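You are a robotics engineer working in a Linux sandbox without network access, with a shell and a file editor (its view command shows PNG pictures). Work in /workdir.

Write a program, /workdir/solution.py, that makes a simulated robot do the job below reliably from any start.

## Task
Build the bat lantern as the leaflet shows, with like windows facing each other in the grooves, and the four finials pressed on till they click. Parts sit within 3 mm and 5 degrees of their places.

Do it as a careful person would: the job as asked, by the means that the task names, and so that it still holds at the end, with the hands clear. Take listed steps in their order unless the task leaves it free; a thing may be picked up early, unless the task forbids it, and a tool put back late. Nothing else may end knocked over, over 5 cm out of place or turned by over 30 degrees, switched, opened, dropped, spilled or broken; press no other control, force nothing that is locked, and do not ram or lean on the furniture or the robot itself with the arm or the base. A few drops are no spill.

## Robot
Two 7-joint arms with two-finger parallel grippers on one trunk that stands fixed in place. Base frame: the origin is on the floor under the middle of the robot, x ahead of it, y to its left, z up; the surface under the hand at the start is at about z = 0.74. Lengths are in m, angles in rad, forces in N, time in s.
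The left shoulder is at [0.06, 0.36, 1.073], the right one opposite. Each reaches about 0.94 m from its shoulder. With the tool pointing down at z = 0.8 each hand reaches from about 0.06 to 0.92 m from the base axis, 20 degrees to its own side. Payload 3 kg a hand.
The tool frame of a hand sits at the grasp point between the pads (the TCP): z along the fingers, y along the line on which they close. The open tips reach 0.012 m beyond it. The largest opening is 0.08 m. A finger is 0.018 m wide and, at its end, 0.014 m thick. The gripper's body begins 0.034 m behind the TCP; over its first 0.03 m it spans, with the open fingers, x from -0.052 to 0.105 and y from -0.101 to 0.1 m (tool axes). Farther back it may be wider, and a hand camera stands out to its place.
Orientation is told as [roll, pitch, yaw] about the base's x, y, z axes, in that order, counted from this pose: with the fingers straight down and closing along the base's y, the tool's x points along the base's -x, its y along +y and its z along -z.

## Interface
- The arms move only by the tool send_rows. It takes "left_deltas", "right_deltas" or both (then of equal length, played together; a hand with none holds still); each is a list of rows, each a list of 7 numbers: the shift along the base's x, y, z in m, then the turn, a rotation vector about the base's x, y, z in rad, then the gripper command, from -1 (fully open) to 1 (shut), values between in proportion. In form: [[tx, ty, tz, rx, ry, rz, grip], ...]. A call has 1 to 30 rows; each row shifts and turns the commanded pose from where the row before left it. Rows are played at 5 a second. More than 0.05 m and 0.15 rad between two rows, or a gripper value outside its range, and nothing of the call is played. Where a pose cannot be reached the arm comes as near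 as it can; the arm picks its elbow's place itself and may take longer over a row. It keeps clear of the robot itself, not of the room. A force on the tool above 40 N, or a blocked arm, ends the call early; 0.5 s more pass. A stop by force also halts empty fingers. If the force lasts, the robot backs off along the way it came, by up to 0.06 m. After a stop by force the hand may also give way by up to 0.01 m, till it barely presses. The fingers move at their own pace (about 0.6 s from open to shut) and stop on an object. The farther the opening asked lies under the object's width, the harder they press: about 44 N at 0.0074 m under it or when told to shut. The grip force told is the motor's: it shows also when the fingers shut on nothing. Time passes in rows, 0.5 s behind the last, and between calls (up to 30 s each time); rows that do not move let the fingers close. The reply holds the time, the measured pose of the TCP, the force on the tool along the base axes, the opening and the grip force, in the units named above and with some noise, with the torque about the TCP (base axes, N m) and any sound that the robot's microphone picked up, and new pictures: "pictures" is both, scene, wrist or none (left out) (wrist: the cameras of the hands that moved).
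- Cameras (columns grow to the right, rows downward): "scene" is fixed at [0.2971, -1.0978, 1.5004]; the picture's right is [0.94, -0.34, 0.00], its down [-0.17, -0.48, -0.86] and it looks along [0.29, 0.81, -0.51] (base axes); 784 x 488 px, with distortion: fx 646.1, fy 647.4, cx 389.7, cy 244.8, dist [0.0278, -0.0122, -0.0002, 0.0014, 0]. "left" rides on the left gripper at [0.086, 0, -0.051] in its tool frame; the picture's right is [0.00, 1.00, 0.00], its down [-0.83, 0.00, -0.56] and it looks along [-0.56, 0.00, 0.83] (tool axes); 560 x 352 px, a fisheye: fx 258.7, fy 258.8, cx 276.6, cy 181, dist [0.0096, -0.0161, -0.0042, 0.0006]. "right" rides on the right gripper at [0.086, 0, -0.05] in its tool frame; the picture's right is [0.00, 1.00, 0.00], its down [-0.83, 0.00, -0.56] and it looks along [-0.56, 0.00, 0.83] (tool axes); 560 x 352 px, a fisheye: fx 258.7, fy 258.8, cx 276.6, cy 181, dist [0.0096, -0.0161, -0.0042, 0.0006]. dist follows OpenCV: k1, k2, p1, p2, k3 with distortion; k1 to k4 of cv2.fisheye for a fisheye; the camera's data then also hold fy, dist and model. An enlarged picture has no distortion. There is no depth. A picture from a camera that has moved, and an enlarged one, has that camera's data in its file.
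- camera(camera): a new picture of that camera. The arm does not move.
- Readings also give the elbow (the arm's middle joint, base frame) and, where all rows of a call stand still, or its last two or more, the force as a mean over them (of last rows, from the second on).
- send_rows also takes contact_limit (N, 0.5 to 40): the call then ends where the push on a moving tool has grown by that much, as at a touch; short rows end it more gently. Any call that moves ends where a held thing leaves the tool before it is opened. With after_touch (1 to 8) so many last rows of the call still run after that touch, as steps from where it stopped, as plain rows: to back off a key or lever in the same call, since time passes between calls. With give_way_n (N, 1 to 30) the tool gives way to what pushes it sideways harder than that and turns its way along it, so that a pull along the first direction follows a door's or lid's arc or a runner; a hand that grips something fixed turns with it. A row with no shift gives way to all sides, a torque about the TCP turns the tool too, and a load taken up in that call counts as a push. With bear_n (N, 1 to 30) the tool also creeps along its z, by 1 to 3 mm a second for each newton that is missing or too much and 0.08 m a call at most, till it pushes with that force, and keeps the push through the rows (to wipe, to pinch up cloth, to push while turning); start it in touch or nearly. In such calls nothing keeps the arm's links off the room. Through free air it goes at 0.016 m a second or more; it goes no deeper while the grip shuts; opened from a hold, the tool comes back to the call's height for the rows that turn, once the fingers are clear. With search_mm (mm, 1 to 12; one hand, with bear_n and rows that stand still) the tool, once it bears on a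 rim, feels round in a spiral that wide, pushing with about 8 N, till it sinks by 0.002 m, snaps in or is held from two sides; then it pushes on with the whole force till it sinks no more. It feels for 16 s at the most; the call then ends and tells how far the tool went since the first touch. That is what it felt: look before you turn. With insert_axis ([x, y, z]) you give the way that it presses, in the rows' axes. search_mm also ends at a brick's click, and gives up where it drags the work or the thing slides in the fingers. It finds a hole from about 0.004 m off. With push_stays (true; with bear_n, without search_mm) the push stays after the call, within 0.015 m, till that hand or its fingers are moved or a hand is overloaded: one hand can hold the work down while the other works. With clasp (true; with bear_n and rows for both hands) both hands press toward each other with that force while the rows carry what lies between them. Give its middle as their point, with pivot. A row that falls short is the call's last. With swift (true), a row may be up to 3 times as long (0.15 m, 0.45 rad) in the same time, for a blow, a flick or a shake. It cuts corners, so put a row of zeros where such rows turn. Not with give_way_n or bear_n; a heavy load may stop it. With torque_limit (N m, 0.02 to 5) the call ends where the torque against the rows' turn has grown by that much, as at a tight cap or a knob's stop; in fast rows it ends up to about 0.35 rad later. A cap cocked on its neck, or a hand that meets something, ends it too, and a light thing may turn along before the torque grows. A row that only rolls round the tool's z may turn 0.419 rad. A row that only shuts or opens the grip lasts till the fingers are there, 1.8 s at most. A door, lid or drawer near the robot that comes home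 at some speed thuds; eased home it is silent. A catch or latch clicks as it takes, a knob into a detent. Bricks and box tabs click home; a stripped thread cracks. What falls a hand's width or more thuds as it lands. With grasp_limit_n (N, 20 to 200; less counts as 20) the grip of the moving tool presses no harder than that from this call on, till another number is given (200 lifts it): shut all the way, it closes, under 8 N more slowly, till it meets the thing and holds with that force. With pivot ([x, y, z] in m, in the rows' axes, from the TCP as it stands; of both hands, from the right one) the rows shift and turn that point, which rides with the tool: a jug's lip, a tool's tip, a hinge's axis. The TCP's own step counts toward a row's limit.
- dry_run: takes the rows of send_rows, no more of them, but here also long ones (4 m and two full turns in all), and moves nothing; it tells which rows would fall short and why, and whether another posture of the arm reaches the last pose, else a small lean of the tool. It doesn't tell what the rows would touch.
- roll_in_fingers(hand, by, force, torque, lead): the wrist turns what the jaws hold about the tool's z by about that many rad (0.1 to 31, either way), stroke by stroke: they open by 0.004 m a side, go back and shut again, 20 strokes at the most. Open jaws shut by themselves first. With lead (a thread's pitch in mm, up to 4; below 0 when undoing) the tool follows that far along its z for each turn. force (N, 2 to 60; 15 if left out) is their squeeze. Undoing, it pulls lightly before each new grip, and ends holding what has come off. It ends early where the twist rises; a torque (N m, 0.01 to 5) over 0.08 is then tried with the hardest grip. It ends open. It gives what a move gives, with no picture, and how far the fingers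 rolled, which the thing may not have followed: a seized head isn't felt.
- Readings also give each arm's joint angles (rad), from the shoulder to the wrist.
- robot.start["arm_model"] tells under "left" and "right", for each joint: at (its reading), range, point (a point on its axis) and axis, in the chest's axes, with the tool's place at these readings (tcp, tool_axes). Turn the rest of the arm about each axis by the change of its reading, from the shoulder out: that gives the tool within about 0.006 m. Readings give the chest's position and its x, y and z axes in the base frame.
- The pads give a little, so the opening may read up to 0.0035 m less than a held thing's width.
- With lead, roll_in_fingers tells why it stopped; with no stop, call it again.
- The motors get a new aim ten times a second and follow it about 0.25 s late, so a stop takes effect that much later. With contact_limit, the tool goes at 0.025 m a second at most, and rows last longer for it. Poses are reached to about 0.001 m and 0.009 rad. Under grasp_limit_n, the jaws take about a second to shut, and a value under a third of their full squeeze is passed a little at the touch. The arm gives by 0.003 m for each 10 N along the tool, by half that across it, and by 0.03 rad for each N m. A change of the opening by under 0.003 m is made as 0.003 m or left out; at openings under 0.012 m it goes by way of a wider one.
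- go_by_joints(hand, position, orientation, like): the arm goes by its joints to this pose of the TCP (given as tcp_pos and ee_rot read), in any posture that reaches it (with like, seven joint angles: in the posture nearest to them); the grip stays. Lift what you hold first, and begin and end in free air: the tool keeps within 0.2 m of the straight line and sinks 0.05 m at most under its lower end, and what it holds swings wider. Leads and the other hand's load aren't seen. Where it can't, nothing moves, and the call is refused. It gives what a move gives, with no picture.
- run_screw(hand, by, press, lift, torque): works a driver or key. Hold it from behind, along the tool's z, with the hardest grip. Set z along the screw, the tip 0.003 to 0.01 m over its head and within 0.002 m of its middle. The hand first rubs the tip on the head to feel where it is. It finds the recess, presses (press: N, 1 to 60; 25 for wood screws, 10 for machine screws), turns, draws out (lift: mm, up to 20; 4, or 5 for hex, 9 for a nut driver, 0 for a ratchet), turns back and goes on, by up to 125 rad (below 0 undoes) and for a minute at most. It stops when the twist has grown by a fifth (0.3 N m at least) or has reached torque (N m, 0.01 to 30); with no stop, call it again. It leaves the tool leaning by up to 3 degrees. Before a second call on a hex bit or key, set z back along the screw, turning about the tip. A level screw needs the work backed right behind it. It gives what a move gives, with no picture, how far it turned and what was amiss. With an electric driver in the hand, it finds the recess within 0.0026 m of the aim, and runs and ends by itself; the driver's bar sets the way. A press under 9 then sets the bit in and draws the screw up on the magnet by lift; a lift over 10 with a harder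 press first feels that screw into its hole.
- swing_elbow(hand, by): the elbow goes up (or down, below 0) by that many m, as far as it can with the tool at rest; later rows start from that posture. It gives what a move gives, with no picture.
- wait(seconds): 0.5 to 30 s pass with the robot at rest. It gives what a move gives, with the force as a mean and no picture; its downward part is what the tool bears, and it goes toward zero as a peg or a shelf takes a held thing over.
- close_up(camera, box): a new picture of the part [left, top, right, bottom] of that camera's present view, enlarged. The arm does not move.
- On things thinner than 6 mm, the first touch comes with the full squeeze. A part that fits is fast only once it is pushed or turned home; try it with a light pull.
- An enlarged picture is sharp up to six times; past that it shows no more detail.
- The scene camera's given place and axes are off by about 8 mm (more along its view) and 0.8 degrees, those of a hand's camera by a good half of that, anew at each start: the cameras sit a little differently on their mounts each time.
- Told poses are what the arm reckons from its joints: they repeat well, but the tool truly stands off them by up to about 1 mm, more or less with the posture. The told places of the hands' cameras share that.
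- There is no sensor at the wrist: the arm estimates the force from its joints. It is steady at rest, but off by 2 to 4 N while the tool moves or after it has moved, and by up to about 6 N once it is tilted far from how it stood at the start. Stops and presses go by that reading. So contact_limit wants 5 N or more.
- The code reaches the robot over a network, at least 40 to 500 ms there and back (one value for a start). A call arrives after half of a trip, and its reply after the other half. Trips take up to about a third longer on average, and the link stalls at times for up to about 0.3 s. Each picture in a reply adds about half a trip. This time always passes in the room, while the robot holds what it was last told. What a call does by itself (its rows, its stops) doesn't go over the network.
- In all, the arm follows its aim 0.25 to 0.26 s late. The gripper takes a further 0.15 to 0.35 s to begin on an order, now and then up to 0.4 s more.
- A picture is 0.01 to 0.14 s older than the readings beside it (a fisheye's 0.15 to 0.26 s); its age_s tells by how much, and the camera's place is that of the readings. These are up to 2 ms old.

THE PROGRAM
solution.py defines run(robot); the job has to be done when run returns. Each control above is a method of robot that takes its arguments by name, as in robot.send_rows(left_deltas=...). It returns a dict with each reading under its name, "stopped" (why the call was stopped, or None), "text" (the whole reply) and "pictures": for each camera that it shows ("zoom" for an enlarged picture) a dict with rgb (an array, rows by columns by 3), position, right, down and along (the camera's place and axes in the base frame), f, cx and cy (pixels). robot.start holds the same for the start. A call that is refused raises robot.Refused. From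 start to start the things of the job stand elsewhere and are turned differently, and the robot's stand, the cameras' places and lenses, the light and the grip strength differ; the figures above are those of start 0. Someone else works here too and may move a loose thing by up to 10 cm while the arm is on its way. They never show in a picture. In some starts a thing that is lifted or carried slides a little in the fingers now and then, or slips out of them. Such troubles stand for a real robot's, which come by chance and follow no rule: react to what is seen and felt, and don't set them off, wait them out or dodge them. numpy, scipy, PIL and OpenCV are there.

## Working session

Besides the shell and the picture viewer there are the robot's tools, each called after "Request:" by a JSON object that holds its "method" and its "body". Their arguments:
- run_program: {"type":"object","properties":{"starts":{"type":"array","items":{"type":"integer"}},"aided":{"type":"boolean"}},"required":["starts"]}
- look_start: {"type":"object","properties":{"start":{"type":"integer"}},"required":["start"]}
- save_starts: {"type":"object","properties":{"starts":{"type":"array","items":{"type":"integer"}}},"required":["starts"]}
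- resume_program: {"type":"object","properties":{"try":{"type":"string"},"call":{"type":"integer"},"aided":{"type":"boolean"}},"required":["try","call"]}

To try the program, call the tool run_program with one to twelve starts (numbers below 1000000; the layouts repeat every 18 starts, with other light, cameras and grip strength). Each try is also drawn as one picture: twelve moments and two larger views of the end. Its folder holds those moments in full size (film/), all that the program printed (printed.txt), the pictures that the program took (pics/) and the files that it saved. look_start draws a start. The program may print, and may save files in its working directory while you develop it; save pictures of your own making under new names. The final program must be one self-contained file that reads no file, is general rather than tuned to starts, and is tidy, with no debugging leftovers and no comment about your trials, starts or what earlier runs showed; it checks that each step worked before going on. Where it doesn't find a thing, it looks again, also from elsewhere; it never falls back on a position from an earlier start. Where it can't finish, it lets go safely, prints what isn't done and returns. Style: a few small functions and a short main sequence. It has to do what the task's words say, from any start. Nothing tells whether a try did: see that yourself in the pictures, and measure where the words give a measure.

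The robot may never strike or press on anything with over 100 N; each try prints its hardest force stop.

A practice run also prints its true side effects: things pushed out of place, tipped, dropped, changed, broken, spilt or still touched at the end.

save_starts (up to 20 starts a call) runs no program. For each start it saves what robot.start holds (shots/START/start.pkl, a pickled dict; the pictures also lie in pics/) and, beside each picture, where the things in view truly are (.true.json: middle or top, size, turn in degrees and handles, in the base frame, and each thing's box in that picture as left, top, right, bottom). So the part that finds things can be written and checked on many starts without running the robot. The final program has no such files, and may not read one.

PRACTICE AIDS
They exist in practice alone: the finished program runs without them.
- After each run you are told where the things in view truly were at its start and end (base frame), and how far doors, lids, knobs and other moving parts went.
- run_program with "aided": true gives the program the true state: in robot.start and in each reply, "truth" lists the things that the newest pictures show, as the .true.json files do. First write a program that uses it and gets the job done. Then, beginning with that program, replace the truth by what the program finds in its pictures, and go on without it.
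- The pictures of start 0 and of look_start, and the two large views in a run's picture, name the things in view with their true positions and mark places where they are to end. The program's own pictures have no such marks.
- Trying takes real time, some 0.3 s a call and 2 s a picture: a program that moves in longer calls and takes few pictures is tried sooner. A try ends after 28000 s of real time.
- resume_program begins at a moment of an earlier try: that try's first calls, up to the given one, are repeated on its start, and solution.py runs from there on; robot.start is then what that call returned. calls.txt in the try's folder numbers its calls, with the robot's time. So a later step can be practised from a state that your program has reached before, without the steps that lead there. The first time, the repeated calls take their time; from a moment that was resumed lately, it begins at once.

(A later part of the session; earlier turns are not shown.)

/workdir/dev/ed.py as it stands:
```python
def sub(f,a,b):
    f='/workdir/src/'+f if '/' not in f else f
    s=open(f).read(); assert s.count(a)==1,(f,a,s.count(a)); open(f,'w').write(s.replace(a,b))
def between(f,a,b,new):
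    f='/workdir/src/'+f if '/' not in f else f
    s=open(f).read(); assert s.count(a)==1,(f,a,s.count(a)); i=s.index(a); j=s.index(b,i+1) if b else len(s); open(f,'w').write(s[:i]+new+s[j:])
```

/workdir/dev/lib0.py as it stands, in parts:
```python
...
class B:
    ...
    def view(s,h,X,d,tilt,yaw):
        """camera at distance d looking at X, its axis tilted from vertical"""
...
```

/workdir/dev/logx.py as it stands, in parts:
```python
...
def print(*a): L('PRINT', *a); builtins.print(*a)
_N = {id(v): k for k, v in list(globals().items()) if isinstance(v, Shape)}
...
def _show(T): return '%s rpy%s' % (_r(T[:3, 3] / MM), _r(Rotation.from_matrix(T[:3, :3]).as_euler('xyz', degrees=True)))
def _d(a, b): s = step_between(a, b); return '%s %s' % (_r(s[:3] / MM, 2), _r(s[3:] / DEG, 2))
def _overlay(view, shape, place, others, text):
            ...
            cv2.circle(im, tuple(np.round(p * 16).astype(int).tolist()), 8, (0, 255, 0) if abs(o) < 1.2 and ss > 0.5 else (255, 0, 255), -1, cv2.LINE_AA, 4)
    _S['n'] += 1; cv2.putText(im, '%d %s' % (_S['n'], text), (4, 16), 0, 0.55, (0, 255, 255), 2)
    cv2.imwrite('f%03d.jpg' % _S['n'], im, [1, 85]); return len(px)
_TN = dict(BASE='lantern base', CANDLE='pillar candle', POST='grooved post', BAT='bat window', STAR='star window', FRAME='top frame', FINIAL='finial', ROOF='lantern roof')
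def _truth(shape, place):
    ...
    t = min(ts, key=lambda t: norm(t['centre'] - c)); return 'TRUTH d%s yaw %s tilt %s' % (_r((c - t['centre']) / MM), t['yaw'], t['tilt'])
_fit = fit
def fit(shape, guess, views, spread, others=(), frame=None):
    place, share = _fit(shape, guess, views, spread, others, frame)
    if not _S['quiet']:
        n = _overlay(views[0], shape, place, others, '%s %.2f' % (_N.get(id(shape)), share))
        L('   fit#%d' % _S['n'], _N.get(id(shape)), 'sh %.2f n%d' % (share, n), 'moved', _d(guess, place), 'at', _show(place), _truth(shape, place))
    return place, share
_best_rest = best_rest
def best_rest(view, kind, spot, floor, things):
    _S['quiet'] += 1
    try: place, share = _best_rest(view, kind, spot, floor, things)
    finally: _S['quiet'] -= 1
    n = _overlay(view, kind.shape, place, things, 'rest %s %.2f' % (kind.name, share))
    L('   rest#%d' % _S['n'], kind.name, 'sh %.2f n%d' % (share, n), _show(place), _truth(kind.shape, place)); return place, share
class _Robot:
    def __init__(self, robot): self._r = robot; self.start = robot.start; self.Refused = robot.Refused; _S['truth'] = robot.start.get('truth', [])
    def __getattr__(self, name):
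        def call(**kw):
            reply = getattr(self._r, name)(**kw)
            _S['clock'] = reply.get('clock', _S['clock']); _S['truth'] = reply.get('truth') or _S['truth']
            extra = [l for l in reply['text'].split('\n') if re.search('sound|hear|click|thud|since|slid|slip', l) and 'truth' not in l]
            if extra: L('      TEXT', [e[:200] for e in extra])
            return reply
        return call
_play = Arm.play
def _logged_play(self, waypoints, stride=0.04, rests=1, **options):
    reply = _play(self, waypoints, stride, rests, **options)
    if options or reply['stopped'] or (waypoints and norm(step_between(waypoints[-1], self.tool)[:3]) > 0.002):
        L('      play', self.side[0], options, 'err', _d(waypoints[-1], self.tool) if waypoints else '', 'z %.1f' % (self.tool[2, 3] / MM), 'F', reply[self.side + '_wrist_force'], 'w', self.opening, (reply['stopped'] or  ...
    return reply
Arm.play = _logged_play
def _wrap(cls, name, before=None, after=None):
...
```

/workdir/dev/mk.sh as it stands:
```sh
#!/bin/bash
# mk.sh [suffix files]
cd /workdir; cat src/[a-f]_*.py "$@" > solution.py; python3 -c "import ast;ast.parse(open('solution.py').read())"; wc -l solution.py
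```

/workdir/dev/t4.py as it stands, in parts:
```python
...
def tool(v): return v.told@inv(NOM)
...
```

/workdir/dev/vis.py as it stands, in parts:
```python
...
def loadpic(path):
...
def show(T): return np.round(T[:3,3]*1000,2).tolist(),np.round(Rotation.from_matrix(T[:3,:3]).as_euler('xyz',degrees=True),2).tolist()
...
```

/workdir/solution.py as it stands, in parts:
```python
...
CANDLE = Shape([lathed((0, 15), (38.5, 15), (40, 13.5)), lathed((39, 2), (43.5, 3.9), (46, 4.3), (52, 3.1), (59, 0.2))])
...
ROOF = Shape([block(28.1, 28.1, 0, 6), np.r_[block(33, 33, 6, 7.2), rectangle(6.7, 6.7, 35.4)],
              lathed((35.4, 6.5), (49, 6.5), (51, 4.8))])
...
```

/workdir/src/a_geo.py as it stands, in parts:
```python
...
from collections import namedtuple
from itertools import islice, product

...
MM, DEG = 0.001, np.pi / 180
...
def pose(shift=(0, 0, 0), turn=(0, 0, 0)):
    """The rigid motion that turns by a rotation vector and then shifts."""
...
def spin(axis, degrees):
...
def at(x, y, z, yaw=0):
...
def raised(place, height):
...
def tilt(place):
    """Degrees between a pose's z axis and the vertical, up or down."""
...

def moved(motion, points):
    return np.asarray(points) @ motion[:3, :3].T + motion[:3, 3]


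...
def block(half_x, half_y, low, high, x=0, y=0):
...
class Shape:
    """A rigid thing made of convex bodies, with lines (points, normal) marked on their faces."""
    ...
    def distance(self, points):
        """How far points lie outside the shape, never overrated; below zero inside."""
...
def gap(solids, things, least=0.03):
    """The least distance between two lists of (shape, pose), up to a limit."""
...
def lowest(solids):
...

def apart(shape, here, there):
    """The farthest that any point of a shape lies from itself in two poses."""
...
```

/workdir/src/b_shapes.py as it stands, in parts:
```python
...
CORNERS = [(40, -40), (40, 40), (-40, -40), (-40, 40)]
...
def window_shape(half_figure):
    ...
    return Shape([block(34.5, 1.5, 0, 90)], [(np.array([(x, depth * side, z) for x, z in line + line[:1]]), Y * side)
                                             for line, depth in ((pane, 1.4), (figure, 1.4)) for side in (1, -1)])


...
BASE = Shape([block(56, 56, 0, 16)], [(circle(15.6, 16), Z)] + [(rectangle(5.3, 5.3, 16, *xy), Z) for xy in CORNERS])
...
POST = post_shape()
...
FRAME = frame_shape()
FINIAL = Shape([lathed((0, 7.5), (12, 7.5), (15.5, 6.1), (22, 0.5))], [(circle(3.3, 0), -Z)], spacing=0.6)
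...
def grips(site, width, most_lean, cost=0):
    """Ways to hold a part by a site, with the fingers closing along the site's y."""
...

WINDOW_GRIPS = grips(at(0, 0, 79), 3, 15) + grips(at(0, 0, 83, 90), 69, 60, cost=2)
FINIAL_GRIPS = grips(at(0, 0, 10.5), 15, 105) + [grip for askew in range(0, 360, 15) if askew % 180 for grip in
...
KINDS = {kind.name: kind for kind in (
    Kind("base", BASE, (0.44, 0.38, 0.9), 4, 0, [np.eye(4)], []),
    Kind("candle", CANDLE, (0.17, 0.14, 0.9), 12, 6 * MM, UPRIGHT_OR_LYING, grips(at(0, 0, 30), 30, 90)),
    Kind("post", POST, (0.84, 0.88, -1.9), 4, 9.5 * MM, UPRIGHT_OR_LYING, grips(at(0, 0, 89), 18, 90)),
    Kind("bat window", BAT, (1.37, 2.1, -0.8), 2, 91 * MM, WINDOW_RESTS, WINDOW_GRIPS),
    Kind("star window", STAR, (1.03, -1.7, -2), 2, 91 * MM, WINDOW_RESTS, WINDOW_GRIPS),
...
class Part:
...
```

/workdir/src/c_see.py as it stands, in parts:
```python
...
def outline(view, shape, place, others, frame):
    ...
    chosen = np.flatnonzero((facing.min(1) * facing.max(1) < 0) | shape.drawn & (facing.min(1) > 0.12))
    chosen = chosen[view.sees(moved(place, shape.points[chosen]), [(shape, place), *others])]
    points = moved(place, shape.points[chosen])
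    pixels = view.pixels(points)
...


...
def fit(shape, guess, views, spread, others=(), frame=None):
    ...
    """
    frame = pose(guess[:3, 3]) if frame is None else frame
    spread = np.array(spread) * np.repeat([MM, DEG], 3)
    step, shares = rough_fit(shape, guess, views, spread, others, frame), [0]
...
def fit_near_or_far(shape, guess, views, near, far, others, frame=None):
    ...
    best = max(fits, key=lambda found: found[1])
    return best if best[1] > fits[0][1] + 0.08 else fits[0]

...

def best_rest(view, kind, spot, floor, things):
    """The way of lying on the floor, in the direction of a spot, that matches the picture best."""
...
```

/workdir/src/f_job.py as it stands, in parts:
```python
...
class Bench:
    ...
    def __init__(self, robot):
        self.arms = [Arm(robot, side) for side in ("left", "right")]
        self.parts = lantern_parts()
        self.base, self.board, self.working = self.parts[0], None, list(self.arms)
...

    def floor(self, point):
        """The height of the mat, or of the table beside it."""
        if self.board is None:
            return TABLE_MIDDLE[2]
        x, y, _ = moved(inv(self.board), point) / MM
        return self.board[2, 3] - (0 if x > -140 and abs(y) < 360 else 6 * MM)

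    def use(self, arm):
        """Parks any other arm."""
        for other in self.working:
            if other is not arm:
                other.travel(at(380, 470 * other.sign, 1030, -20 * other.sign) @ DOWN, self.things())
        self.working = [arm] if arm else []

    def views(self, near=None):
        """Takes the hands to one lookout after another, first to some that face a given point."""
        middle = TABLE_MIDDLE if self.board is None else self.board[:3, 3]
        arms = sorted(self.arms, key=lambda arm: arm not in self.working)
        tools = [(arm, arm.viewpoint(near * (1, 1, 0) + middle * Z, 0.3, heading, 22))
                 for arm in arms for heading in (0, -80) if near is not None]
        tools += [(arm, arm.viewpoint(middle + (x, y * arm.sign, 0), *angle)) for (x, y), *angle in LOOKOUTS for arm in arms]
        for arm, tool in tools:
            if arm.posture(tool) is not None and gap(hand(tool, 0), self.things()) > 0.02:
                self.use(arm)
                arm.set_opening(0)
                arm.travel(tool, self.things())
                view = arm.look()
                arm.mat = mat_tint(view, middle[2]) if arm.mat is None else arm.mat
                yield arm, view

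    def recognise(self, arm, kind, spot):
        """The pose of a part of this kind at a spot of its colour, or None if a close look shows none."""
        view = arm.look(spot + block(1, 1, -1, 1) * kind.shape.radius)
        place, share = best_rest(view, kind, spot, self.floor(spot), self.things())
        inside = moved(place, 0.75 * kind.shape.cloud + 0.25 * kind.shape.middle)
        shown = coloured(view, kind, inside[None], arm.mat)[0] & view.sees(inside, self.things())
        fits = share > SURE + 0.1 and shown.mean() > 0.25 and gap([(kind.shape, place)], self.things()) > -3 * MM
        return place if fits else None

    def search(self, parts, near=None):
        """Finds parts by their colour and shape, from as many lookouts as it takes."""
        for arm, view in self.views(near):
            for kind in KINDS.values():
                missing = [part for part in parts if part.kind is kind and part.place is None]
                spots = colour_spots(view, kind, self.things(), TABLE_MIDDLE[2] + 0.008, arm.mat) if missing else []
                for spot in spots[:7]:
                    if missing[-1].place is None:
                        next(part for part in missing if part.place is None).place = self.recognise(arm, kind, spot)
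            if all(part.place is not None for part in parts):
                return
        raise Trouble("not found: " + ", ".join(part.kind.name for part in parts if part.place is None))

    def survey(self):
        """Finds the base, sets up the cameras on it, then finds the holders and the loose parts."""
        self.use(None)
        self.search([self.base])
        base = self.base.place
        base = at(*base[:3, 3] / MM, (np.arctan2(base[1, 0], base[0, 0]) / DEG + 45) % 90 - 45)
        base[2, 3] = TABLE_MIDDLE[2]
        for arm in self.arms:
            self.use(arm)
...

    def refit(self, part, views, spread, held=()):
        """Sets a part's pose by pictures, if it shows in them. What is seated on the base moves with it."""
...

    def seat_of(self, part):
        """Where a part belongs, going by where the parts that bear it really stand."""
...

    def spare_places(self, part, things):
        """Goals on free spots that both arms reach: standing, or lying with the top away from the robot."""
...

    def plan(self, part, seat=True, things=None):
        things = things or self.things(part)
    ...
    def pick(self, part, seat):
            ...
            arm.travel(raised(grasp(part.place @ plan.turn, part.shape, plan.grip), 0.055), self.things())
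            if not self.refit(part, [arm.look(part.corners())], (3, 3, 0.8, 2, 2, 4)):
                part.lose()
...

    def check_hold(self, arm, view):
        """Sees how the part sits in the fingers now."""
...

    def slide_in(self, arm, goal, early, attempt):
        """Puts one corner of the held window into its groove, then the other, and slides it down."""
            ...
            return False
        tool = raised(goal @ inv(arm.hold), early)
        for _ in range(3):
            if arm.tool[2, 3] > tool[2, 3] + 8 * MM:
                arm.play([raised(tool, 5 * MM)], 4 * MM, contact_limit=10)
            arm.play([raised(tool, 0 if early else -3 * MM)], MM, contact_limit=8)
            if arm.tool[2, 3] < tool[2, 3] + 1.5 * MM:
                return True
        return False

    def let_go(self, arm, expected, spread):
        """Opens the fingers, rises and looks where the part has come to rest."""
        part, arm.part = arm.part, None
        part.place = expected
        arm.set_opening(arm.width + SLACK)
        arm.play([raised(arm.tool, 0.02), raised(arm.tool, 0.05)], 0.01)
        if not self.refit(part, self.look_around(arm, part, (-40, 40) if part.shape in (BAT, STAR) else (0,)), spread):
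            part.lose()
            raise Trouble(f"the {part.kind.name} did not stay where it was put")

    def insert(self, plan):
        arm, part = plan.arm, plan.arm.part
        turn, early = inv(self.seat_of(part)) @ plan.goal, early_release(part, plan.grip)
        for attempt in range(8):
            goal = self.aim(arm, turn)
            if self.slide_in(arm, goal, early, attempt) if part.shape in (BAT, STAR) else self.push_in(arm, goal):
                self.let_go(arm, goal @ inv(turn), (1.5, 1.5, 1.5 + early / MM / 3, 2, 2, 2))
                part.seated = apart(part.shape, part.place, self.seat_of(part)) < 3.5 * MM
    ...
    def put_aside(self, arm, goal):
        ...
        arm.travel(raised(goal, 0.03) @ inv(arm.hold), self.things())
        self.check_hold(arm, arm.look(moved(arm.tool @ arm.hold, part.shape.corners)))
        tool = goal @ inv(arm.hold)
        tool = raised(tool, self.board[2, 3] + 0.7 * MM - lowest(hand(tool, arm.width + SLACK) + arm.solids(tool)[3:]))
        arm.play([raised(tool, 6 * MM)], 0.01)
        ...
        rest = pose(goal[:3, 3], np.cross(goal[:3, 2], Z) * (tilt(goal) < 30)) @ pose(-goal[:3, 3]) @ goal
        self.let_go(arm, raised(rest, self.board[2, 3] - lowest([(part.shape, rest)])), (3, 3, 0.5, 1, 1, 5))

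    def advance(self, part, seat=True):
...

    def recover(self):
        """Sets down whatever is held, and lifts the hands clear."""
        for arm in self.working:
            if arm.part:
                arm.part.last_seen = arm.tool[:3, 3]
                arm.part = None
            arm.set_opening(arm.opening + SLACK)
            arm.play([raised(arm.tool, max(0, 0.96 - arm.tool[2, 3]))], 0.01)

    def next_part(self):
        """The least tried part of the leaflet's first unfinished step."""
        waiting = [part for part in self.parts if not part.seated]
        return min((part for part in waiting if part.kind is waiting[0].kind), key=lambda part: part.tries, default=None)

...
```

```bash
cd /workdir; python3 - <<'E'
exec(open('dev/ed.py').read())
sub('c_see.py',"""    chosen = chosen[view.sees(moved(place, shape.points[chosen]), [(shape, place), *others])]
""","""    hiders = [(shape, place), *others] if len(shape.bodies) > 1 else others
    chosen = chosen[view.sees(moved(place, shape.points[chosen]), hiders)]
""")
E
cat > dev/t10.py <<'E'
exec(open('/workdir/dev/vis.py').read())
mount=pose(np.array([-2.4,-7.9,1.5])*MM,Rotation.from_euler('xyz',[-0.5,-0.4,0.2],degrees=True).as_rotvec())
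ml=pose(np.array([2.7,0.8,-1.8])*MM,Rotation.from_euler('xyz',[-0.4,-0.5,0.3],degrees=True).as_rotvec())
half=[(0, 38.1), (2.6, 42.8), (6.3, 39.9), (9.1, 44.4), (13.6, 41.7), (16.7, 47.1), (22.8, 46.3),(19.4, 53), (12.1, 55.5), (7.9, 51.2), (3.6, 50.3), (2.8, 55.7), (1.6, 53)]
def build(dp,df,hx=18.1,hz=28.4):
    figure = half + [(-x, z) for x, z in half[::-1] if x]
    pane = [(x * hx + 8 * np.cos(a), 45 + z * hz + 8 * np.sin(a)) for quarter, (x, z) in enumerate(((1, 1), (-1, 1), (-1, -1), (1, -1))) for a in (quarter * 90 + np.arange(0, 91, 30)) * DEG]
    return Shape([block(34.5, 1.5, 0, 90)], [(np.array([(x, depth * side, z) for x, z in line + line[:1]]), Y * side) for line, depth in ((pane, dp), (figure, df)) for side in (1, -1)])
posts=[(POST,at(660+x,-30+y,752.5)) for x,y in CORNERS]
sets=[((220,222),700),((244,249),620)]
import os
for n in (200,208,220,222,226,235,244,249,263,269,270): 
    v=View(loadpic(f'runs/012_start0/pics/{n}_zoom.png')); print(n,v.told[:3,3].round(3),v.told[:3,2].round(2))
E
python3 dev/t10.py; grep -n "close_up" runs/012_start0/calls.txt | awk '$2>340 && $2<510' | head -20
```

```text
200 [ 0.769 -0.269  0.934] [-0.01  0.56 -0.83]
208 [ 0.62  -0.118  1.014] [-0.01  0.56 -0.83]
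220 [ 0.564 -0.096  0.945] [ 0.35  0.42 -0.84]
222 [ 0.676 -0.098  0.944] [-0.36  0.42 -0.83]
226 [ 0.585 -0.031  1.023] [ 0.38 -0.   -0.92]
235 [ 0.587 -0.031  1.024] [ 0.37  0.   -0.93]
244 [ 0.485 -0.201  1.098] [ 0.38 -0.   -0.93]
249 [0.485 0.139 1.098] [ 0.38  0.01 -0.93]
263 [ 0.445 -0.182  1.104] [ 0.09  0.   -1.  ]
269 [0.447 0.119 1.104] [ 0.09  0.   -1.  ]
270 [0.447 0.119 1.104] [ 0.09  0.   -1.  ]
157:157 340.8 s close_up
159:159 345.2 s close_up
164:164 357.0 s close_up
172:172 372.8 s close_up
182:182 399.4 s close_up
184:184 403.8 s close_up
188:188 415.2 s close_up
196:196 433.6 s close_up
204:204 451.4 s close_up
209:209 462.2 s close_up
222:222 492.0 s close_up
227:227 502.7 s close_up
228:228 504.7 s close_up
```

```bash
cd /workdir; cat >> dev/t10.py <<'E'
V=lambda n,m=mount: View(loadpic(f'runs/012_start0/pics/{n}_zoom.png'),m)
vs=[V(220),V(222)]; vs2=[V(226),V(244)]
for dp in (0.3,0.6,0.9,1.2):
    row=[]
    for df in (0.3,0.6,0.9,1.2):
        S=build(dp,df)
        p,s=fit(S,at(620,-30.5,762,90),vs,(1,1,1,.5,.5,1),posts); p2,s2=fit(S,at(700,-30.5,762,90),vs2,(1,1,1,.5,.5,1),posts)
        row.append('%.2f/%.2f %s'%(s,s2,np.round(p[:3,3]*1000,1)))
    print(dp,row)
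E
python3 dev/t10.py | tail -4
```

```text
0.3 ['0.68/0.83 [619.  -30.8 761.1]', '0.73/0.88 [619.  -30.7 761.2]', '0.72/0.87 [619.  -30.7 761.3]', '0.68/0.80 [619.  -30.9 761.4]']
0.6 ['0.61/0.85 [619.  -31.3 761.1]', '0.67/0.87 [619.  -31.3 761.3]', '0.70/0.89 [619.  -31.4 761.4]', '0.66/0.82 [619.  -31.6 761.4]']
0.9 ['0.55/0.80 [619.  -31.8 761. ]', '0.60/0.81 [619.  -31.8 761.2]', '0.62/0.86 [619.  -31.9 761.4]', '0.57/0.85 [618.9 -31.9 761.4]']
1.2 ['0.66/0.78 [619.1 -31.3 760.9]', '0.69/0.78 [619.1 -31.6 760.9]', '0.62/0.85 [619.  -32.  761.1]', '0.58/0.88 [619.  -32.2 761.3]']
```

```bash
cd /workdir; python3 - <<'E'
exec(open('dev/ed.py').read())
sub('b_shapes.py',"((pane, 1.4), (figure, 1.4))","((pane, 0.45), (figure, 0.75))")
sub('b_shapes.py',"""UPRIGHT_OR_LYING, grips(at(0, 0, 89), 18, 90)),""","""UPRIGHT_OR_LYING, POST_GRIPS),""")
sub('b_shapes.py',"""WINDOW_GRIPS = ""","""POST_GRIPS = grips(at(0, 0, 89), 18, 90) + grips(at(0, 0, 60), 18, 120, cost=4) + grips(at(0, 0, 25), 18, 120, cost=6)
WINDOW_GRIPS = """)
sub('c_see.py',"return best if best[1] > fits[0][1] + 0.08 else fits[0]","return best if best[1] > fits[0][1] + 0.08 / len(views) else fits[0]")
between('c_see.py',"def best_rest(",None,'''def best_rest(views, kind, spot, floor, things):
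    """How a part lies or leans at a spot of the first picture, and how well that matches."""
    shape, eye, fits = kind.shape, views[0].camera[:3, 3], []
    for rest in kind.rests:
        for yaw in range(0, 360 if tilt(rest) > 1 else 360 // kind.turns, 30):
            guess = spin(Z, yaw) @ rest @ pose(-shape.middle)
            height = floor - lowest([(shape, guess)])
            middle = pose(eye + (spot - eye) * (height - eye[2]) / (spot[2] - eye[2]))
            fits.append(fit(shape, middle @ guess, views[:1], (6, 6, 1.5, 3, 3, 10), things, middle))
    fits = [fit_near_or_far(shape, place, views, (2, 2, 1.5, 4, 4, 3), (7, 7, 10, 10, 10, 5), things)
            for place, _ in sorted(fits, key=lambda found: -found[1])[:3]]
    place, share = max(fits, key=lambda found: found[1])
    rise, ray = floor - lowest([(shape, place)]), place[:3, 3] - eye
    return pose(ray * rise / ray[2] * (abs(rise) < 2.5 * MM)) @ place, share
''')
sub('c_see.py',"""    frame = pose(guess[:3, 3]) if frame is None else frame
""","""    frame = pose(moved(guess, shape.middle)) if frame is None else frame
""")
E
grep -n "frame" src/f_job.py src/d_arm.py | head -20
```

```text
(no output)
```

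```bash
cd /workdir; python3 - <<'E'
exec(open('dev/ed.py').read())
sub('c_see.py',"""    frame = pose(moved(guess, shape.middle)) if frame is None else frame
""","""    frame = pose(guess[:3, 3]) if frame is None else frame
""")
sub('c_see.py',"""    fits = [fit_near_or_far(shape, place, views, (2, 2, 1.5, 4, 4, 3), (7, 7, 10, 10, 10, 5), things)
            for""","""    fits = [fit_near_or_far(shape, place, views, (2, 2, 1.5, 4, 4, 3), (7, 7, 10, 10, 10, 5), things,
                            pose(moved(place, shape.middle)))
            for""")
F='f_job.py'
between(F,"    def floor(self","    def views(self",'''    def floor(self, point):
        """The height of the base, the mat or the table under a point."""
        if self.board is None:
            return TABLE_MIDDLE[2]
        if abs(moved(inv(self.base.place), point)[:2]).max() < BASE.half[0]:
            return self.board[2, 3] + 2 * BASE.half[2]
        x, y, _ = moved(inv(self.board), point) / MM
        return self.board[2, 3] - (0 if x > -140 and abs(y) < 360 else 6 * MM)

    def use(self, arm):
        """Takes any other arm aside, to where its camera watches the work."""
        for other in self.working:
            if other is not arm:
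                other.travel(other.viewpoint(TABLE_MIDDLE + 0.12 * Z, 0.6, -55, 66), self.things())
        self.working = [arm] if arm else []

    def side_views(self, arm, points):
        """Close-ups by the arm that watches, set right by where the base shows in them."""
        views = [other.look(np.r_[points, self.base.corners()]) for other in self.arms
                 if other is not arm and self.base.seated]
        for view in views:
            view.screens += arm.solids(arm.tool)[:3]
            found, share = fit(BASE, self.base.place, [view], (2, 2, 2, 0.02, 0.02, 0.3), self.things(self.base))
            if share > SURE:
                view.camera = self.base.place @ inv(found) @ view.camera
        return views

    def lantern_views(self, arm, points):
        """Close-ups of the base and the points by both arms. What is seated follows the base, if that has moved."""
        view = arm.look(np.r_[points, self.base.corners()])
        x, y, _ = self.base.place[:3, 3] / MM
        level = at(x, y, self.board[2, 3] / MM, yaw_of(self.base.place))
        place, share = fit_near_or_far(BASE, level, [view], (2, 2, 0.3, 0.1, 0.1, 1.5), (8, 8, 0.3, 0.1, 0.1, 6),
                                       self.things(self.base) + arm.solids(arm.tool)[3:])
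        motion = place @ inv(self.base.place)
        for part in self.parts:
            if part.seated and share > SURE:
                part.place = motion @ part.place
        return [view] + self.side_views(arm, points)

''')
between(F,"    def recognise(self","    def survey(self",'''    def recognise(self, arm, kind, spot):
        """The pose of a part of this kind at a spot of its colour, or None if a close look shows none."""
        around = spot + block(1, 1, -1, 1) * kind.shape.radius
        views = [arm.look(around)] + self.side_views(arm, around)
        place, share = best_rest(views, kind, spot, self.floor(spot), self.things())
        inside = moved(place, 0.75 * kind.shape.cloud + 0.25 * kind.shape.middle)
        shown = coloured(views[0], kind, inside[None], arm.mat)[0] & views[0].sees(inside, self.things())
        fits = share > SURE + 0.1 and shown.mean() > 0.25 and gap([(kind.shape, place)], self.things()) > -3 * MM
        return place if fits else None

    def search(self, parts, near=None):
        """Finds parts by their colour and shape, from as many lookouts as it takes."""
        for arm, view in self.views(near):
            for kind in KINDS.values():
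                missing = [part for part in parts if part.kind is kind and part.place is None]
                known = self.things(*[self.base] * (kind.shape is not FRAME))
                spots = colour_spots(view, kind, known, TABLE_MIDDLE[2] + 0.008, arm.mat) if missing else []
                for spot in spots[:7]:
                    if missing[-1].place is None:
                        next(part for part in missing if part.place is None).place = self.recognise(arm, kind, spot)
            if all(part.place is not None for part in parts):
                return
        raise Trouble("not found: " + ", ".join(part.kind.name for part in parts if part.place is None))

''')
sub(F,"""        base = self.base.place
        base = at(*base[:3, 3] / MM, (np.arctan2(base[1, 0], base[0, 0]) / DEG + 45) % 90 - 45)
        base[2, 3] = TABLE_MIDDLE[2]
""","""        base = at(*self.base.place[:2, 3] / MM, TABLE_MIDDLE[2] / MM, (yaw_of(self.base.place) + 45) % 90 - 45)
""")
sub('a_geo.py',"def moved(",'''def yaw_of(place):
    return np.arctan2(place[1, 0], place[0, 0]) / DEG


def moved(''')
between(F,"    def refit(self","    def seat_of(self",'''    def refit(self, part, views, near, far, held=()):
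        """Sets a part's pose by pictures, if it shows in them."""
        place, share = fit_near_or_far(part.shape, part.place, views, near, far, self.things(part) + list(held))
        if share > SURE:
            part.place = place
        return share > SURE

''')
sub(F,"""[arm.look(part.corners())], (3, 3, 0.8, 2, 2, 4)):""","""[arm.look(part.corners())], (3, 3, 0.8, 2, 2, 4), (5, 5, 0.8, 3, 3, 8)):""")
between(F,"    def check_hold(self","    def slide_in(self",'''    def check_hold(self, arm, views):
        """Sees how the part sits in the fingers now."""
        place, _ = fit_near_or_far(arm.part.shape, arm.tool @ arm.hold, views, (1.2, 0.4, 1.2, 0.7, 1.5, 0.7),
                                   (5, 0.7, 5, 1, 8, 1), self.things(), arm.tool)
        arm.hold = inv(arm.tool) @ place

    def aim(self, arm, turn):
        """Hovers over the seat, looks at the part and at what will bear it. Gives the part's goal."""
        part = arm.part
        bearers = list(dict.fromkeys(bearer for bearer, _ in part.supports))
        arm.travel(raised(self.seat_of(part), part.kind.depth + 0.025) @ turn @ inv(arm.hold), self.things())
        held = moved(arm.tool @ arm.hold, part.shape.corners)
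        views = self.lantern_views(arm, np.concatenate([held] + [bearer.corners() for bearer in bearers]))
        self.check_hold(arm, views)
        for bearer in bearers:
            if bearer is not self.base:
                self.refit(bearer, views, (0.7, 0.7, 0.4, 0.7, 0.7, 1.5), (1.5, 1.5, 1, 2, 2, 2), arm.solids(arm.tool)[3:])
        return self.seat_of(part) @ turn

    def push_in(self, arm, goal):
        """Lowers the held part straight into its seat, feeling for the way in if it lands on the rim."""
        depth, force = arm.part.kind.depth, 30 if arm.part.shape is FINIAL else 10

        def lower(limit):
            arm.play([raised(arm.tool, goal[2, 3] - 4 * MM - (arm.tool @ arm.hold)[2, 3])], MM, contact_limit=limit)
            return (arm.tool @ arm.hold)[2, 3] - goal[2, 3]

        if not arm.settle(raised(goal @ inv(arm.hold), depth + 2.5 * MM), arm.hold[:3, 3], 0.4 * MM):
            return False
        for _ in range(3):
            if lower(7) < depth - 2.5 * MM:
                return lower(force) < 2.5 * MM
            arm.play([], rests=3, bear_n=10, search_mm=3, insert_axis=[0, 0, -1])
        return False

''')
between(F,"        tool = raised(goal @ inv(arm.hold), early)","    def insert(self",'''        tool = raised(goal @ inv(arm.hold), early)
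        arm.play([raised(tool, 5 * MM)], 4 * MM, contact_limit=10)
        if arm.tool[2, 3] < tool[2, 3] + 8 * MM:
            arm.play([raised(tool, 0 if early else -3 * MM)], MM, contact_limit=8)
        return arm.tool[2, 3] < tool[2, 3] + 5 * MM

    def let_go(self, arm, expected, near, far):
        """Opens the fingers, rises and looks where the part has come to rest."""
        part, arm.part = arm.part, None
        part.place = expected
        arm.set_opening(arm.width + SLACK)
        arm.play([raised(arm.tool, 0.02), raised(arm.tool, 0.05)], 0.01)
        on_base = self.floor(expected[:3, 3]) > self.board[2, 3]
        views = self.lantern_views(arm, part.corners()) if on_base else [arm.look(part.corners())]
        if not self.refit(part, views, near, far):
            part.lose()
            raise Trouble(f"the {part.kind.name} did not stay where it was put")

''')
sub(F,"for attempt in range(8):","for attempt in range(6):")
sub(F,"self.let_go(arm, goal @ inv(turn), (1.5, 1.5, 1.5 + early / MM / 3, 2, 2, 2))","self.let_go(arm, goal @ inv(turn), (1, 1, 1, 1, 1, 2), (2, 2, 4 + early / MM / 3, 3, 3, 3))")
sub(F,"""        self.check_hold(arm, arm.look(moved(arm.tool @ arm.hold, part.shape.corners)))
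""","""        held = moved(arm.tool @ arm.hold, part.shape.corners)
        self.check_hold(arm, [arm.look(held)] + self.side_views(arm, held))
""")
sub(F,"(3, 3, 0.5, 1, 1, 5))\n","(3, 3, 0.5, 1, 1, 5), (6, 6, 0.5, 1, 1, 10))\n")
L='/workdir/dev/logx.py'
between(L,"_fit = fit","class _Robot",'''_fit = fit
def _shares(shape, place, views, others):
    out = []
    for view in views:
        px, ac, _, _ = outline(view, shape, place, others, np.eye(4))
        if len(px) > 10:
            off, s = edge_offsets(view, px, ac, 2); out.append('%.2f/%d' % ((s * (abs(off) < 1.2)).mean(), len(px)))
        else: out.append('-')
    return ' '.join(out)
def _report(tag, shape, guess, place, share, views, others):
    _S['n'] += 1
    cv2.imwrite('f%03d.jpg' % _S['n'], np.hstack([_overlay(v, shape, place, others, '%s %.2f' % (_N.get(id(shape)), share)) for v in views]), [1, 85])
    L('   %s#%d' % (tag, _S['n']), _N.get(id(shape)), 'sh %.2f (%s)' % (share, _shares(shape, place, views, others)), 'moved', _d(guess, place), 'at', _show(place), _truth(shape, place))
def fit(shape, guess, views, spread, others=(), frame=None):
    place, share = _fit(shape, guess, views, spread, others, frame)
    if not _S['quiet']: _report('fit', shape, guess, place, share, views, others)
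    return place, share
def _quiet(f, *a):
    _S['quiet'] += 1
    try: return f(*a)
    finally: _S['quiet'] -= 1
_nof = fit_near_or_far
def fit_near_or_far(shape, guess, views, near, far, others, frame=None):
    place, share = _quiet(_nof, shape, guess, views, near, far, others, frame)
    if not _S['quiet']: _report('nof', shape, guess, place, share, views, others)
    return place, share
_best_rest = best_rest
def best_rest(views, kind, spot, floor, things):
    place, share = _quiet(_best_rest, views, kind, spot, floor, things)
    _report('rest', kind.shape, place, place, share, views, things); return place, share
''')
sub(L,"""    _S['n'] += 1; cv2.putText(im, '%d %s' % (_S['n'], text), (4, 16), 0, 0.55, (0, 255, 255), 2)
    cv2.imwrite('f%03d.jpg' % _S['n'], im, [1, 85]); return len(px)""","""    cv2.putText(im, '%d %s' % (_S['n'], text), (4, 16), 0, 0.55, (0, 255, 255), 2)
    return cv2.resize(im, (im.shape[1] * 560 // im.shape[0], 560))""")
E
cat > /tmp/w.py <<'E'
exec(open('/workdir/dev/vis.py').read())
class R: start=pickle.load(open('/workdir/shots/0/start.pkl','rb'))
for side in ('left','right'):
    a=Arm(R,side)
    for d in (0.5,0.55,0.6):
        t=a.viewpoint(TABLE_MIDDLE+0.12*Z,d,-55,66); j=a.posture(t); print(side,d,show(t),None if j is None else j.round(2))
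print(a.limits)
E
python3 /tmp/w.py
```

```text
left 0.5 ([455.15, 292.74, 1070.82], [180.0, 32.0, 125.0]) [ 0.05 -0.61  0.    2.76  0.67  0.74 -1.35]
left 0.55 ([428.92, 330.19, 1091.06], [180.0, 32.0, 125.0]) [-0.09 -0.73  0.    2.78  0.63  0.89 -1.4 ]
left 0.6 ([402.68, 367.64, 1111.29], [180.0, 32.0, 125.0]) [-0.25 -0.83  0.    2.78  0.6   1.06 -1.48]
right 0.5 ([454.89, -292.18, 1069.61], [-180.0, 32.0, -125.0]) [ 0.05 -0.61  0.    2.76  0.67  0.73 -1.36]
right 0.55 ([428.71, -329.68, 1089.82], [-180.0, 32.0, -125.0]) [-0.09 -0.73  0.    2.79  0.63  0.89 -1.4 ]
right 0.6 ([402.52, -367.17, 1110.03], [-180.0, 32.0, -125.0]) [-0.25 -0.83  0.    2.78  0.6   1.06 -1.48]
[[-2.74234  2.74234]
 [-1.60788  1.60788]
 [-2.74234  2.74234]
 [ 0.65     2.91687]
 [-2.74234  2.74234]
 [ 0.25     3.00414]
 [-3.52774  1.95694]]
```

```bash
cd /workdir; python3 - <<'E'
exec(open('dev/ed.py').read())
F='f_job.py'
sub(F,"0.12 * Z, 0.6, -55, 66)","0.12 * Z, 0.56, -50, 66)")
between(F,"    def spare_places(self","    def plan(self",'''    def free_spots(self, near, things):
        """Three roomy spots, away from the lantern, that both arms reach."""
        spots = moved(self.board, np.array(list(product((-190, *range(-100, 131, 30)), range(-320, 321, 40), [0]))) * MM)
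        spots[:, 2] = [self.floor(spot) for spot in spots]
        room = np.min([shape.distance(moved(inv(place), spots + 0.01 * Z)) for shape, place in things], axis=0)
        merit = np.minimum(room, 0.07) + np.minimum(norm(spots - self.base.place[:3, 3], axis=1), 0.18)
        merit -= np.max([norm(spots - arm.pivots[0], axis=1) for arm in self.arms], axis=0) / 8
        merit -= norm(spots - near, axis=1) / 30
        for _ in range(3):
            spot = spots[merit.argmax()]
            merit -= norm(spots - spot, axis=1) < 0.1
            yield spot

    def spare_places(self, part, things):
        """Goals on free spots: standing, or lying with the top away from the robot."""
        attitudes = [(rest @ spin(Z, yaw), 20) for rest in part.kind.rests[1:] for yaw in (0, 180)]
        if part.shape in (CANDLE, FINIAL, ROOF):
            attitudes += [(spin(Z, yaw) @ spin(Y, lean), abs(lean) / 15 + (12 if tilt(part.place) < 30 else 5))
                          for yaw in range(0, 360, 30) for lean in (-15, 0, 15)]
        return [(resting(part.shape, attitude, spot), cost, False)
                for spot in self.free_spots(part.place[:3, 3], things) for attitude, cost in attitudes]

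''')
sub('a_geo.py',"def apart(",'''def resting(shape, attitude, spot):
    """The pose of a shape that is turned like the attitude, with its middle over a spot and its lowest point level with it."""
    place = pose(spot - moved(attitude, shape.middle)) @ attitude
    return raised(place, spot[2] - lowest([(shape, place)]))


def apart(''')
sub(F,"""        tool = raised(tool, self.board[2, 3] + 0.7 * MM - lowest(""","""        floor = lowest([(part.shape, goal)])
        tool = raised(tool, floor + 0.7 * MM - lowest(""")
sub(F,"raised(rest, self.board[2, 3] - lowest([(part.shape, rest)]))","raised(rest, floor - lowest([(part.shape, rest)]))")
between(F,"    def recover(self","    def next_part(",'''    def recover(self):
        """Sets down whatever is held, and lifts the hands clear."""
        for arm in self.working:
            with suppress(Trouble, self.robot.Refused):
                if arm.part:
                    held = arm.tool @ arm.hold
                    self.put_aside(arm, resting(arm.part.shape, held, next(self.free_spots(held[:3, 3], self.things()))))
            if arm.part:
                arm.part.last_seen, arm.part = arm.tool[:3, 3], None
            arm.set_opening(arm.opening + SLACK)
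            arm.play([raised(arm.tool, max(0, 0.96 - arm.tool[2, 3]))], 0.01)

''')
sub(F,"""        self.arms = [Arm(robot, side) for side in ("left", "right")]
""","""        self.robot, self.arms = robot, [Arm(robot, side) for side in ("left", "right")]
""")
sub('a_geo.py',"from itertools","from contextlib import suppress\nfrom itertools")
E
dev/mk.sh dev/logx.py; python3 -m pyflakes solution.py 2>/dev/null | head
```

```text
1149 solution.py
```

Request:
{"method": "run_program", "body": {"starts": [0,1,5,7], "aided": true}}

```text
start 0: the program ran to its end; ended at 1190 s after 524 calls; force stops 0; side effects: none; picture: runs/013_start0/film.png
truly, at the start (base frame, m): lantern base middle [0.66, -0.03, 0.754], turned -90.0 degrees; pillar candle middle [0.524, 0.041, 0.775], turned -52.0 degrees; grooved post middle [0.65, 0.205, 0.804], turned -90.0 degrees; bat window middle [0.7, -0.18, 0.791], turned -90.0 degrees; grooved post middle [0.65, 0.135, 0.804], turned -90.0 degrees; bat window middle [0.77, -0.18, 0.791], turned -90.0 degrees; grooved post middle [0.725, 0.205, 0.804], turned -90.0 degrees; star window middle [0.7, -0.29, 0.791], turned -90.0 degrees; grooved post middle [0.725, 0.135, 0.804], turned -90.0 degrees; star window middle [0.77, -0.29, 0.791], turned -90.0 degrees; top frame middle [0.6, -0.18, 0.758], turned -90.0 degrees; lantern roof middle [0.735, -0.401, 0.77], turned -38.0 degrees; finial middle [0.736, 0.24, 0.753], turned 7.0 degrees; finial middle [0.78, 0.047, 0.753], turned -26.0 degrees; finial middle [0.758, 0.131, 0.753], turned -10.0 degrees; finial middle [0.614, 0.181, 0.753], turned -15.0 degrees
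truly, at the end (base frame, m): lantern base middle [0.661, -0.03, 0.754], turned -90.0 degrees; pillar candle middle [0.661, -0.029, 0.785], turned -53.0 degrees; grooved post middle [0.621, -0.07, 0.811], turned -90.0 degrees; bat window middle [0.701, -0.03, 0.807], turned -89.0 degrees; grooved post middle [0.701, -0.07, 0.811], turned -90.0 degrees; bat window middle [0.62, -0.031, 0.807], turned -90.0 degrees; grooved post middle [0.62, 0.01, 0.811], turned -92.0 degrees; star window middle [0.7, -0.29, 0.791], turned -90.0 degrees; grooved post middle [0.7, 0.01, 0.811], turned -180.0 degrees; star window middle [0.77, -0.29, 0.791], turned -90.0 degrees; top frame middle [0.6, -0.18, 0.758], turned -90.0 degrees; lantern roof middle [0.735, -0.401, 0.77], turned -38.0 degrees; finial middle [0.736, 0.24, 0.753], turned 7.0 degrees; finial middle [0.47, -0.153, 0.751], turned -104.0 degrees; finial middle [0.758, 0.131, 0.753], turned -10.0 degrees; finial middle [0.614, 0.181, 0.753], turned -15.0 degrees
the bat window did not stay where it was put
not found: bat window
not found: bat window
not found: bat window
not found: bat window
Not done: bat window, star window, star window, top frame, finial, finial, finial, finial, roof

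start 1: the program ran to its end; ended at 1140 s after 511 calls; force stops 0; side effects: none; picture: runs/013_start1/film.png
truly, at the start (base frame, m): lantern base middle [0.66, -0.08, 0.754], turned -90.0 degrees; pillar candle middle [0.683, 0.043, 0.775], turned 108.0 degrees; grooved post middle [0.65, 0.155, 0.804], turned -90.0 degrees; bat window middle [0.699, -0.23, 0.791], turned -90.0 degrees; grooved post middle [0.65, 0.085, 0.804], turned -90.0 degrees; bat window middle [0.769, -0.23, 0.791], turned -90.0 degrees; grooved post middle [0.725, 0.155, 0.804], turned -90.0 degrees; star window middle [0.699, -0.34, 0.791], turned -90.0 degrees; grooved post middle [0.725, 0.085, 0.804], turned -90.0 degrees; star window middle [0.769, -0.34, 0.791], turned -90.0 degrees; top frame middle [0.6, -0.23, 0.758], turned -90.0 degrees; lantern roof middle [0.526, -0.382, 0.771], turned -5.0 degrees; finial middle [0.705, 0.24, 0.753], turned 38.0 degrees; finial middle [0.648, 0.221, 0.753], turned -49.0 degrees; finial middle [0.505, -0.094, 0.747], turned 125.0 degrees; finial middle [0.776, -0.122, 0.753], turned -59.0 degrees
truly, at the end (base frame, m): lantern base middle [0.661, -0.08, 0.754], turned -90.0 degrees; pillar candle middle [0.662, -0.08, 0.785], turned 12.0 degrees; grooved post middle [0.621, -0.12, 0.811], turned -90.0 degrees; bat window middle [0.702, -0.08, 0.807], turned -91.0 degrees; grooved post middle [0.701, -0.12, 0.811], turned -90.0 degrees; bat window middle [0.622, -0.08, 0.807], turned -90.0 degrees; grooved post middle [0.622, -0.04, 0.811], turned -90.0 degrees; star window middle [0.661, -0.04, 0.807], turned 180.0 degrees; grooved post middle [0.702, -0.04, 0.811], turned 180.0 degrees; star window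 middle [0.661, -0.12, 0.807], turned 180.0 degrees; top frame middle [0.661, -0.08, 0.857], turned -90.0 degrees; lantern roof middle [0.661, -0.08, 0.879], turned 0.0 degrees; finial middle [0.621, -0.12, 0.872], turned 103.0 degrees; finial middle [0.622, -0.04, 0.872], turned 80.0 degrees; finial middle [0.702, -0.04, 0.872], turned 134.0 degrees; finial middle [0.701, -0.12, 0.872], turned -13.0 degrees
The lantern is built.

start 5: the program ran to its end; ended at 1080 s after 512 calls; force stops 0; side effects: none; picture: runs/013_start5/film.png
truly, at the start (base frame, m): lantern base middle [0.696, 0.019, 0.754], turned -90.0 degrees; pillar candle middle [0.603, 0.396, 0.772], turned 5.0 degrees; grooved post middle [0.686, 0.254, 0.804], turned -90.0 degrees; bat window middle [0.736, -0.131, 0.791], turned -90.0 degrees; grooved post middle [0.686, 0.184, 0.804], turned -90.0 degrees; bat window middle [0.807, -0.131, 0.791], turned -90.0 degrees; grooved post middle [0.761, 0.254, 0.804], turned -90.0 degrees; star window middle [0.736, -0.241, 0.791], turned -90.0 degrees; grooved post middle [0.761, 0.184, 0.804], turned -90.0 degrees; star window middle [0.807, -0.241, 0.791], turned -90.0 degrees; top frame middle [0.637, -0.132, 0.758], turned -90.0 degrees; lantern roof middle [0.64, -0.333, 0.771], turned -54.0 degrees; finial middle [0.797, 0.171, 0.753], turned -49.0 degrees; finial middle [0.603, 0.27, 0.753], turned 61.0 degrees; finial middle [0.792, 0.26, 0.753], turned -59.0 degrees; finial middle [0.669, 0.358, 0.753], turned -7.0 degrees
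truly, at the end (base frame, m): lantern base middle [0.699, 0.017, 0.754], turned -89.0 degrees; pillar candle middle [0.699, 0.017, 0.785], turned 62.0 degrees; grooved post middle [0.659, -0.023, 0.811], turned -89.0 degrees; bat window middle [0.737, -0.131, 0.791], turned -90.0 degrees; grooved post middle [0.739, -0.022, 0.811], turned -89.0 degrees; bat window middle [0.659, 0.017, 0.807], turned -90.0 degrees; grooved post middle [0.658, 0.056, 0.811], turned -89.0 degrees; star window middle [0.737, -0.241, 0.791], turned -90.0 degrees; grooved post middle [0.738, 0.058, 0.811], turned -179.0 degrees; star window middle [0.807, -0.241, 0.791], turned -90.0 degrees; top frame middle [0.637, -0.132, 0.758], turned -90.0 degrees; lantern roof middle [0.64, -0.333, 0.771], turned -54.0 degrees; finial middle [0.797, 0.171, 0.753], turned -49.0 degrees; finial middle [0.603, 0.27, 0.753], turned 61.0 degrees; finial middle [0.792, 0.26, 0.753], turned -59.0 degrees; finial middle [0.669, 0.358, 0.753], turned -7.0 degrees
not found: bat window
not found: bat window
not found: bat window
not found: bat window
not found: bat window
Not done: bat window, star window, star window, top frame, finial, finial, finial, finial, roof

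start 7: the program ran to its end; ended at 463 s after 242 calls; force stops 0; side effects: none; picture: runs/013_start7/film.png
truly, at the start (base frame, m): lantern base middle [0.654, -0.01, 0.754], turned -87.0 degrees; pillar candle middle [0.651, 0.101, 0.775], turned -6.0 degrees; grooved post middle [0.633, 0.224, 0.804], turned -87.0 degrees; bat window middle [0.702, -0.158, 0.791], turned -87.0 degrees; grooved post middle [0.636, 0.154, 0.804], turned -87.0 degrees; bat window middle [0.772, -0.154, 0.791], turned -87.0 degrees; grooved post middle [0.708, 0.228, 0.804], turned -87.0 degrees; star window middle [0.707, -0.268, 0.791], turned -87.0 degrees; grooved post middle [0.711, 0.158, 0.804], turned -87.0 degrees; star window middle [0.775, -0.264, 0.791], turned -87.0 degrees; top frame middle [0.601, -0.163, 0.758], turned -87.0 degrees; lantern roof middle [0.671, -0.374, 0.771], turned -126.0 degrees; finial middle [0.687, 0.272, 0.753], turned 72.0 degrees; finial middle [0.735, 0.085, 0.753], turned -1.0 degrees; finial middle [0.672, 0.324, 0.753], turned -45.0 degrees; finial middle [0.764, 0.309, 0.753], turned 13.0 degrees
truly, at the end (base frame, m): lantern base middle [0.653, -0.007, 0.754], turned -87.0 degrees; pillar candle middle [0.654, -0.006, 0.785], turned -31.0 degrees; grooved post middle [0.615, -0.049, 0.811], turned -86.0 degrees; bat window middle [0.7, -0.158, 0.791], turned -87.0 degrees; grooved post middle [0.459, 0.1, 0.749], turned 90.0 degrees; bat window middle [0.77, -0.155, 0.791], turned -87.0 degrees; grooved post middle [0.611, 0.031, 0.811], turned -86.0 degrees; star window middle [0.705, -0.268, 0.791], turned -87.0 degrees; grooved post middle [0.691, 0.035, 0.811], turned -87.0 degrees;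 star window middle [0.775, -0.264, 0.791], turned -87.0 degrees; top frame middle [0.601, -0.163, 0.758], turned -87.0 degrees; lantern roof middle [0.671, -0.374, 0.771], turned -126.0 degrees; finial middle [0.687, 0.272, 0.753], turned 72.0 degrees; finial middle [0.735, 0.085, 0.753], turned -1.0 degrees; finial middle [0.672, 0.324, 0.753], turned -45.0 degrees; finial middle [0.764, 0.309, 0.753], turned 13.0 degrees
the post slipped out of the fingers
Not done: post, bat window, bat window, star window, star window, top frame, finial, finial, finial, finial, roof
```

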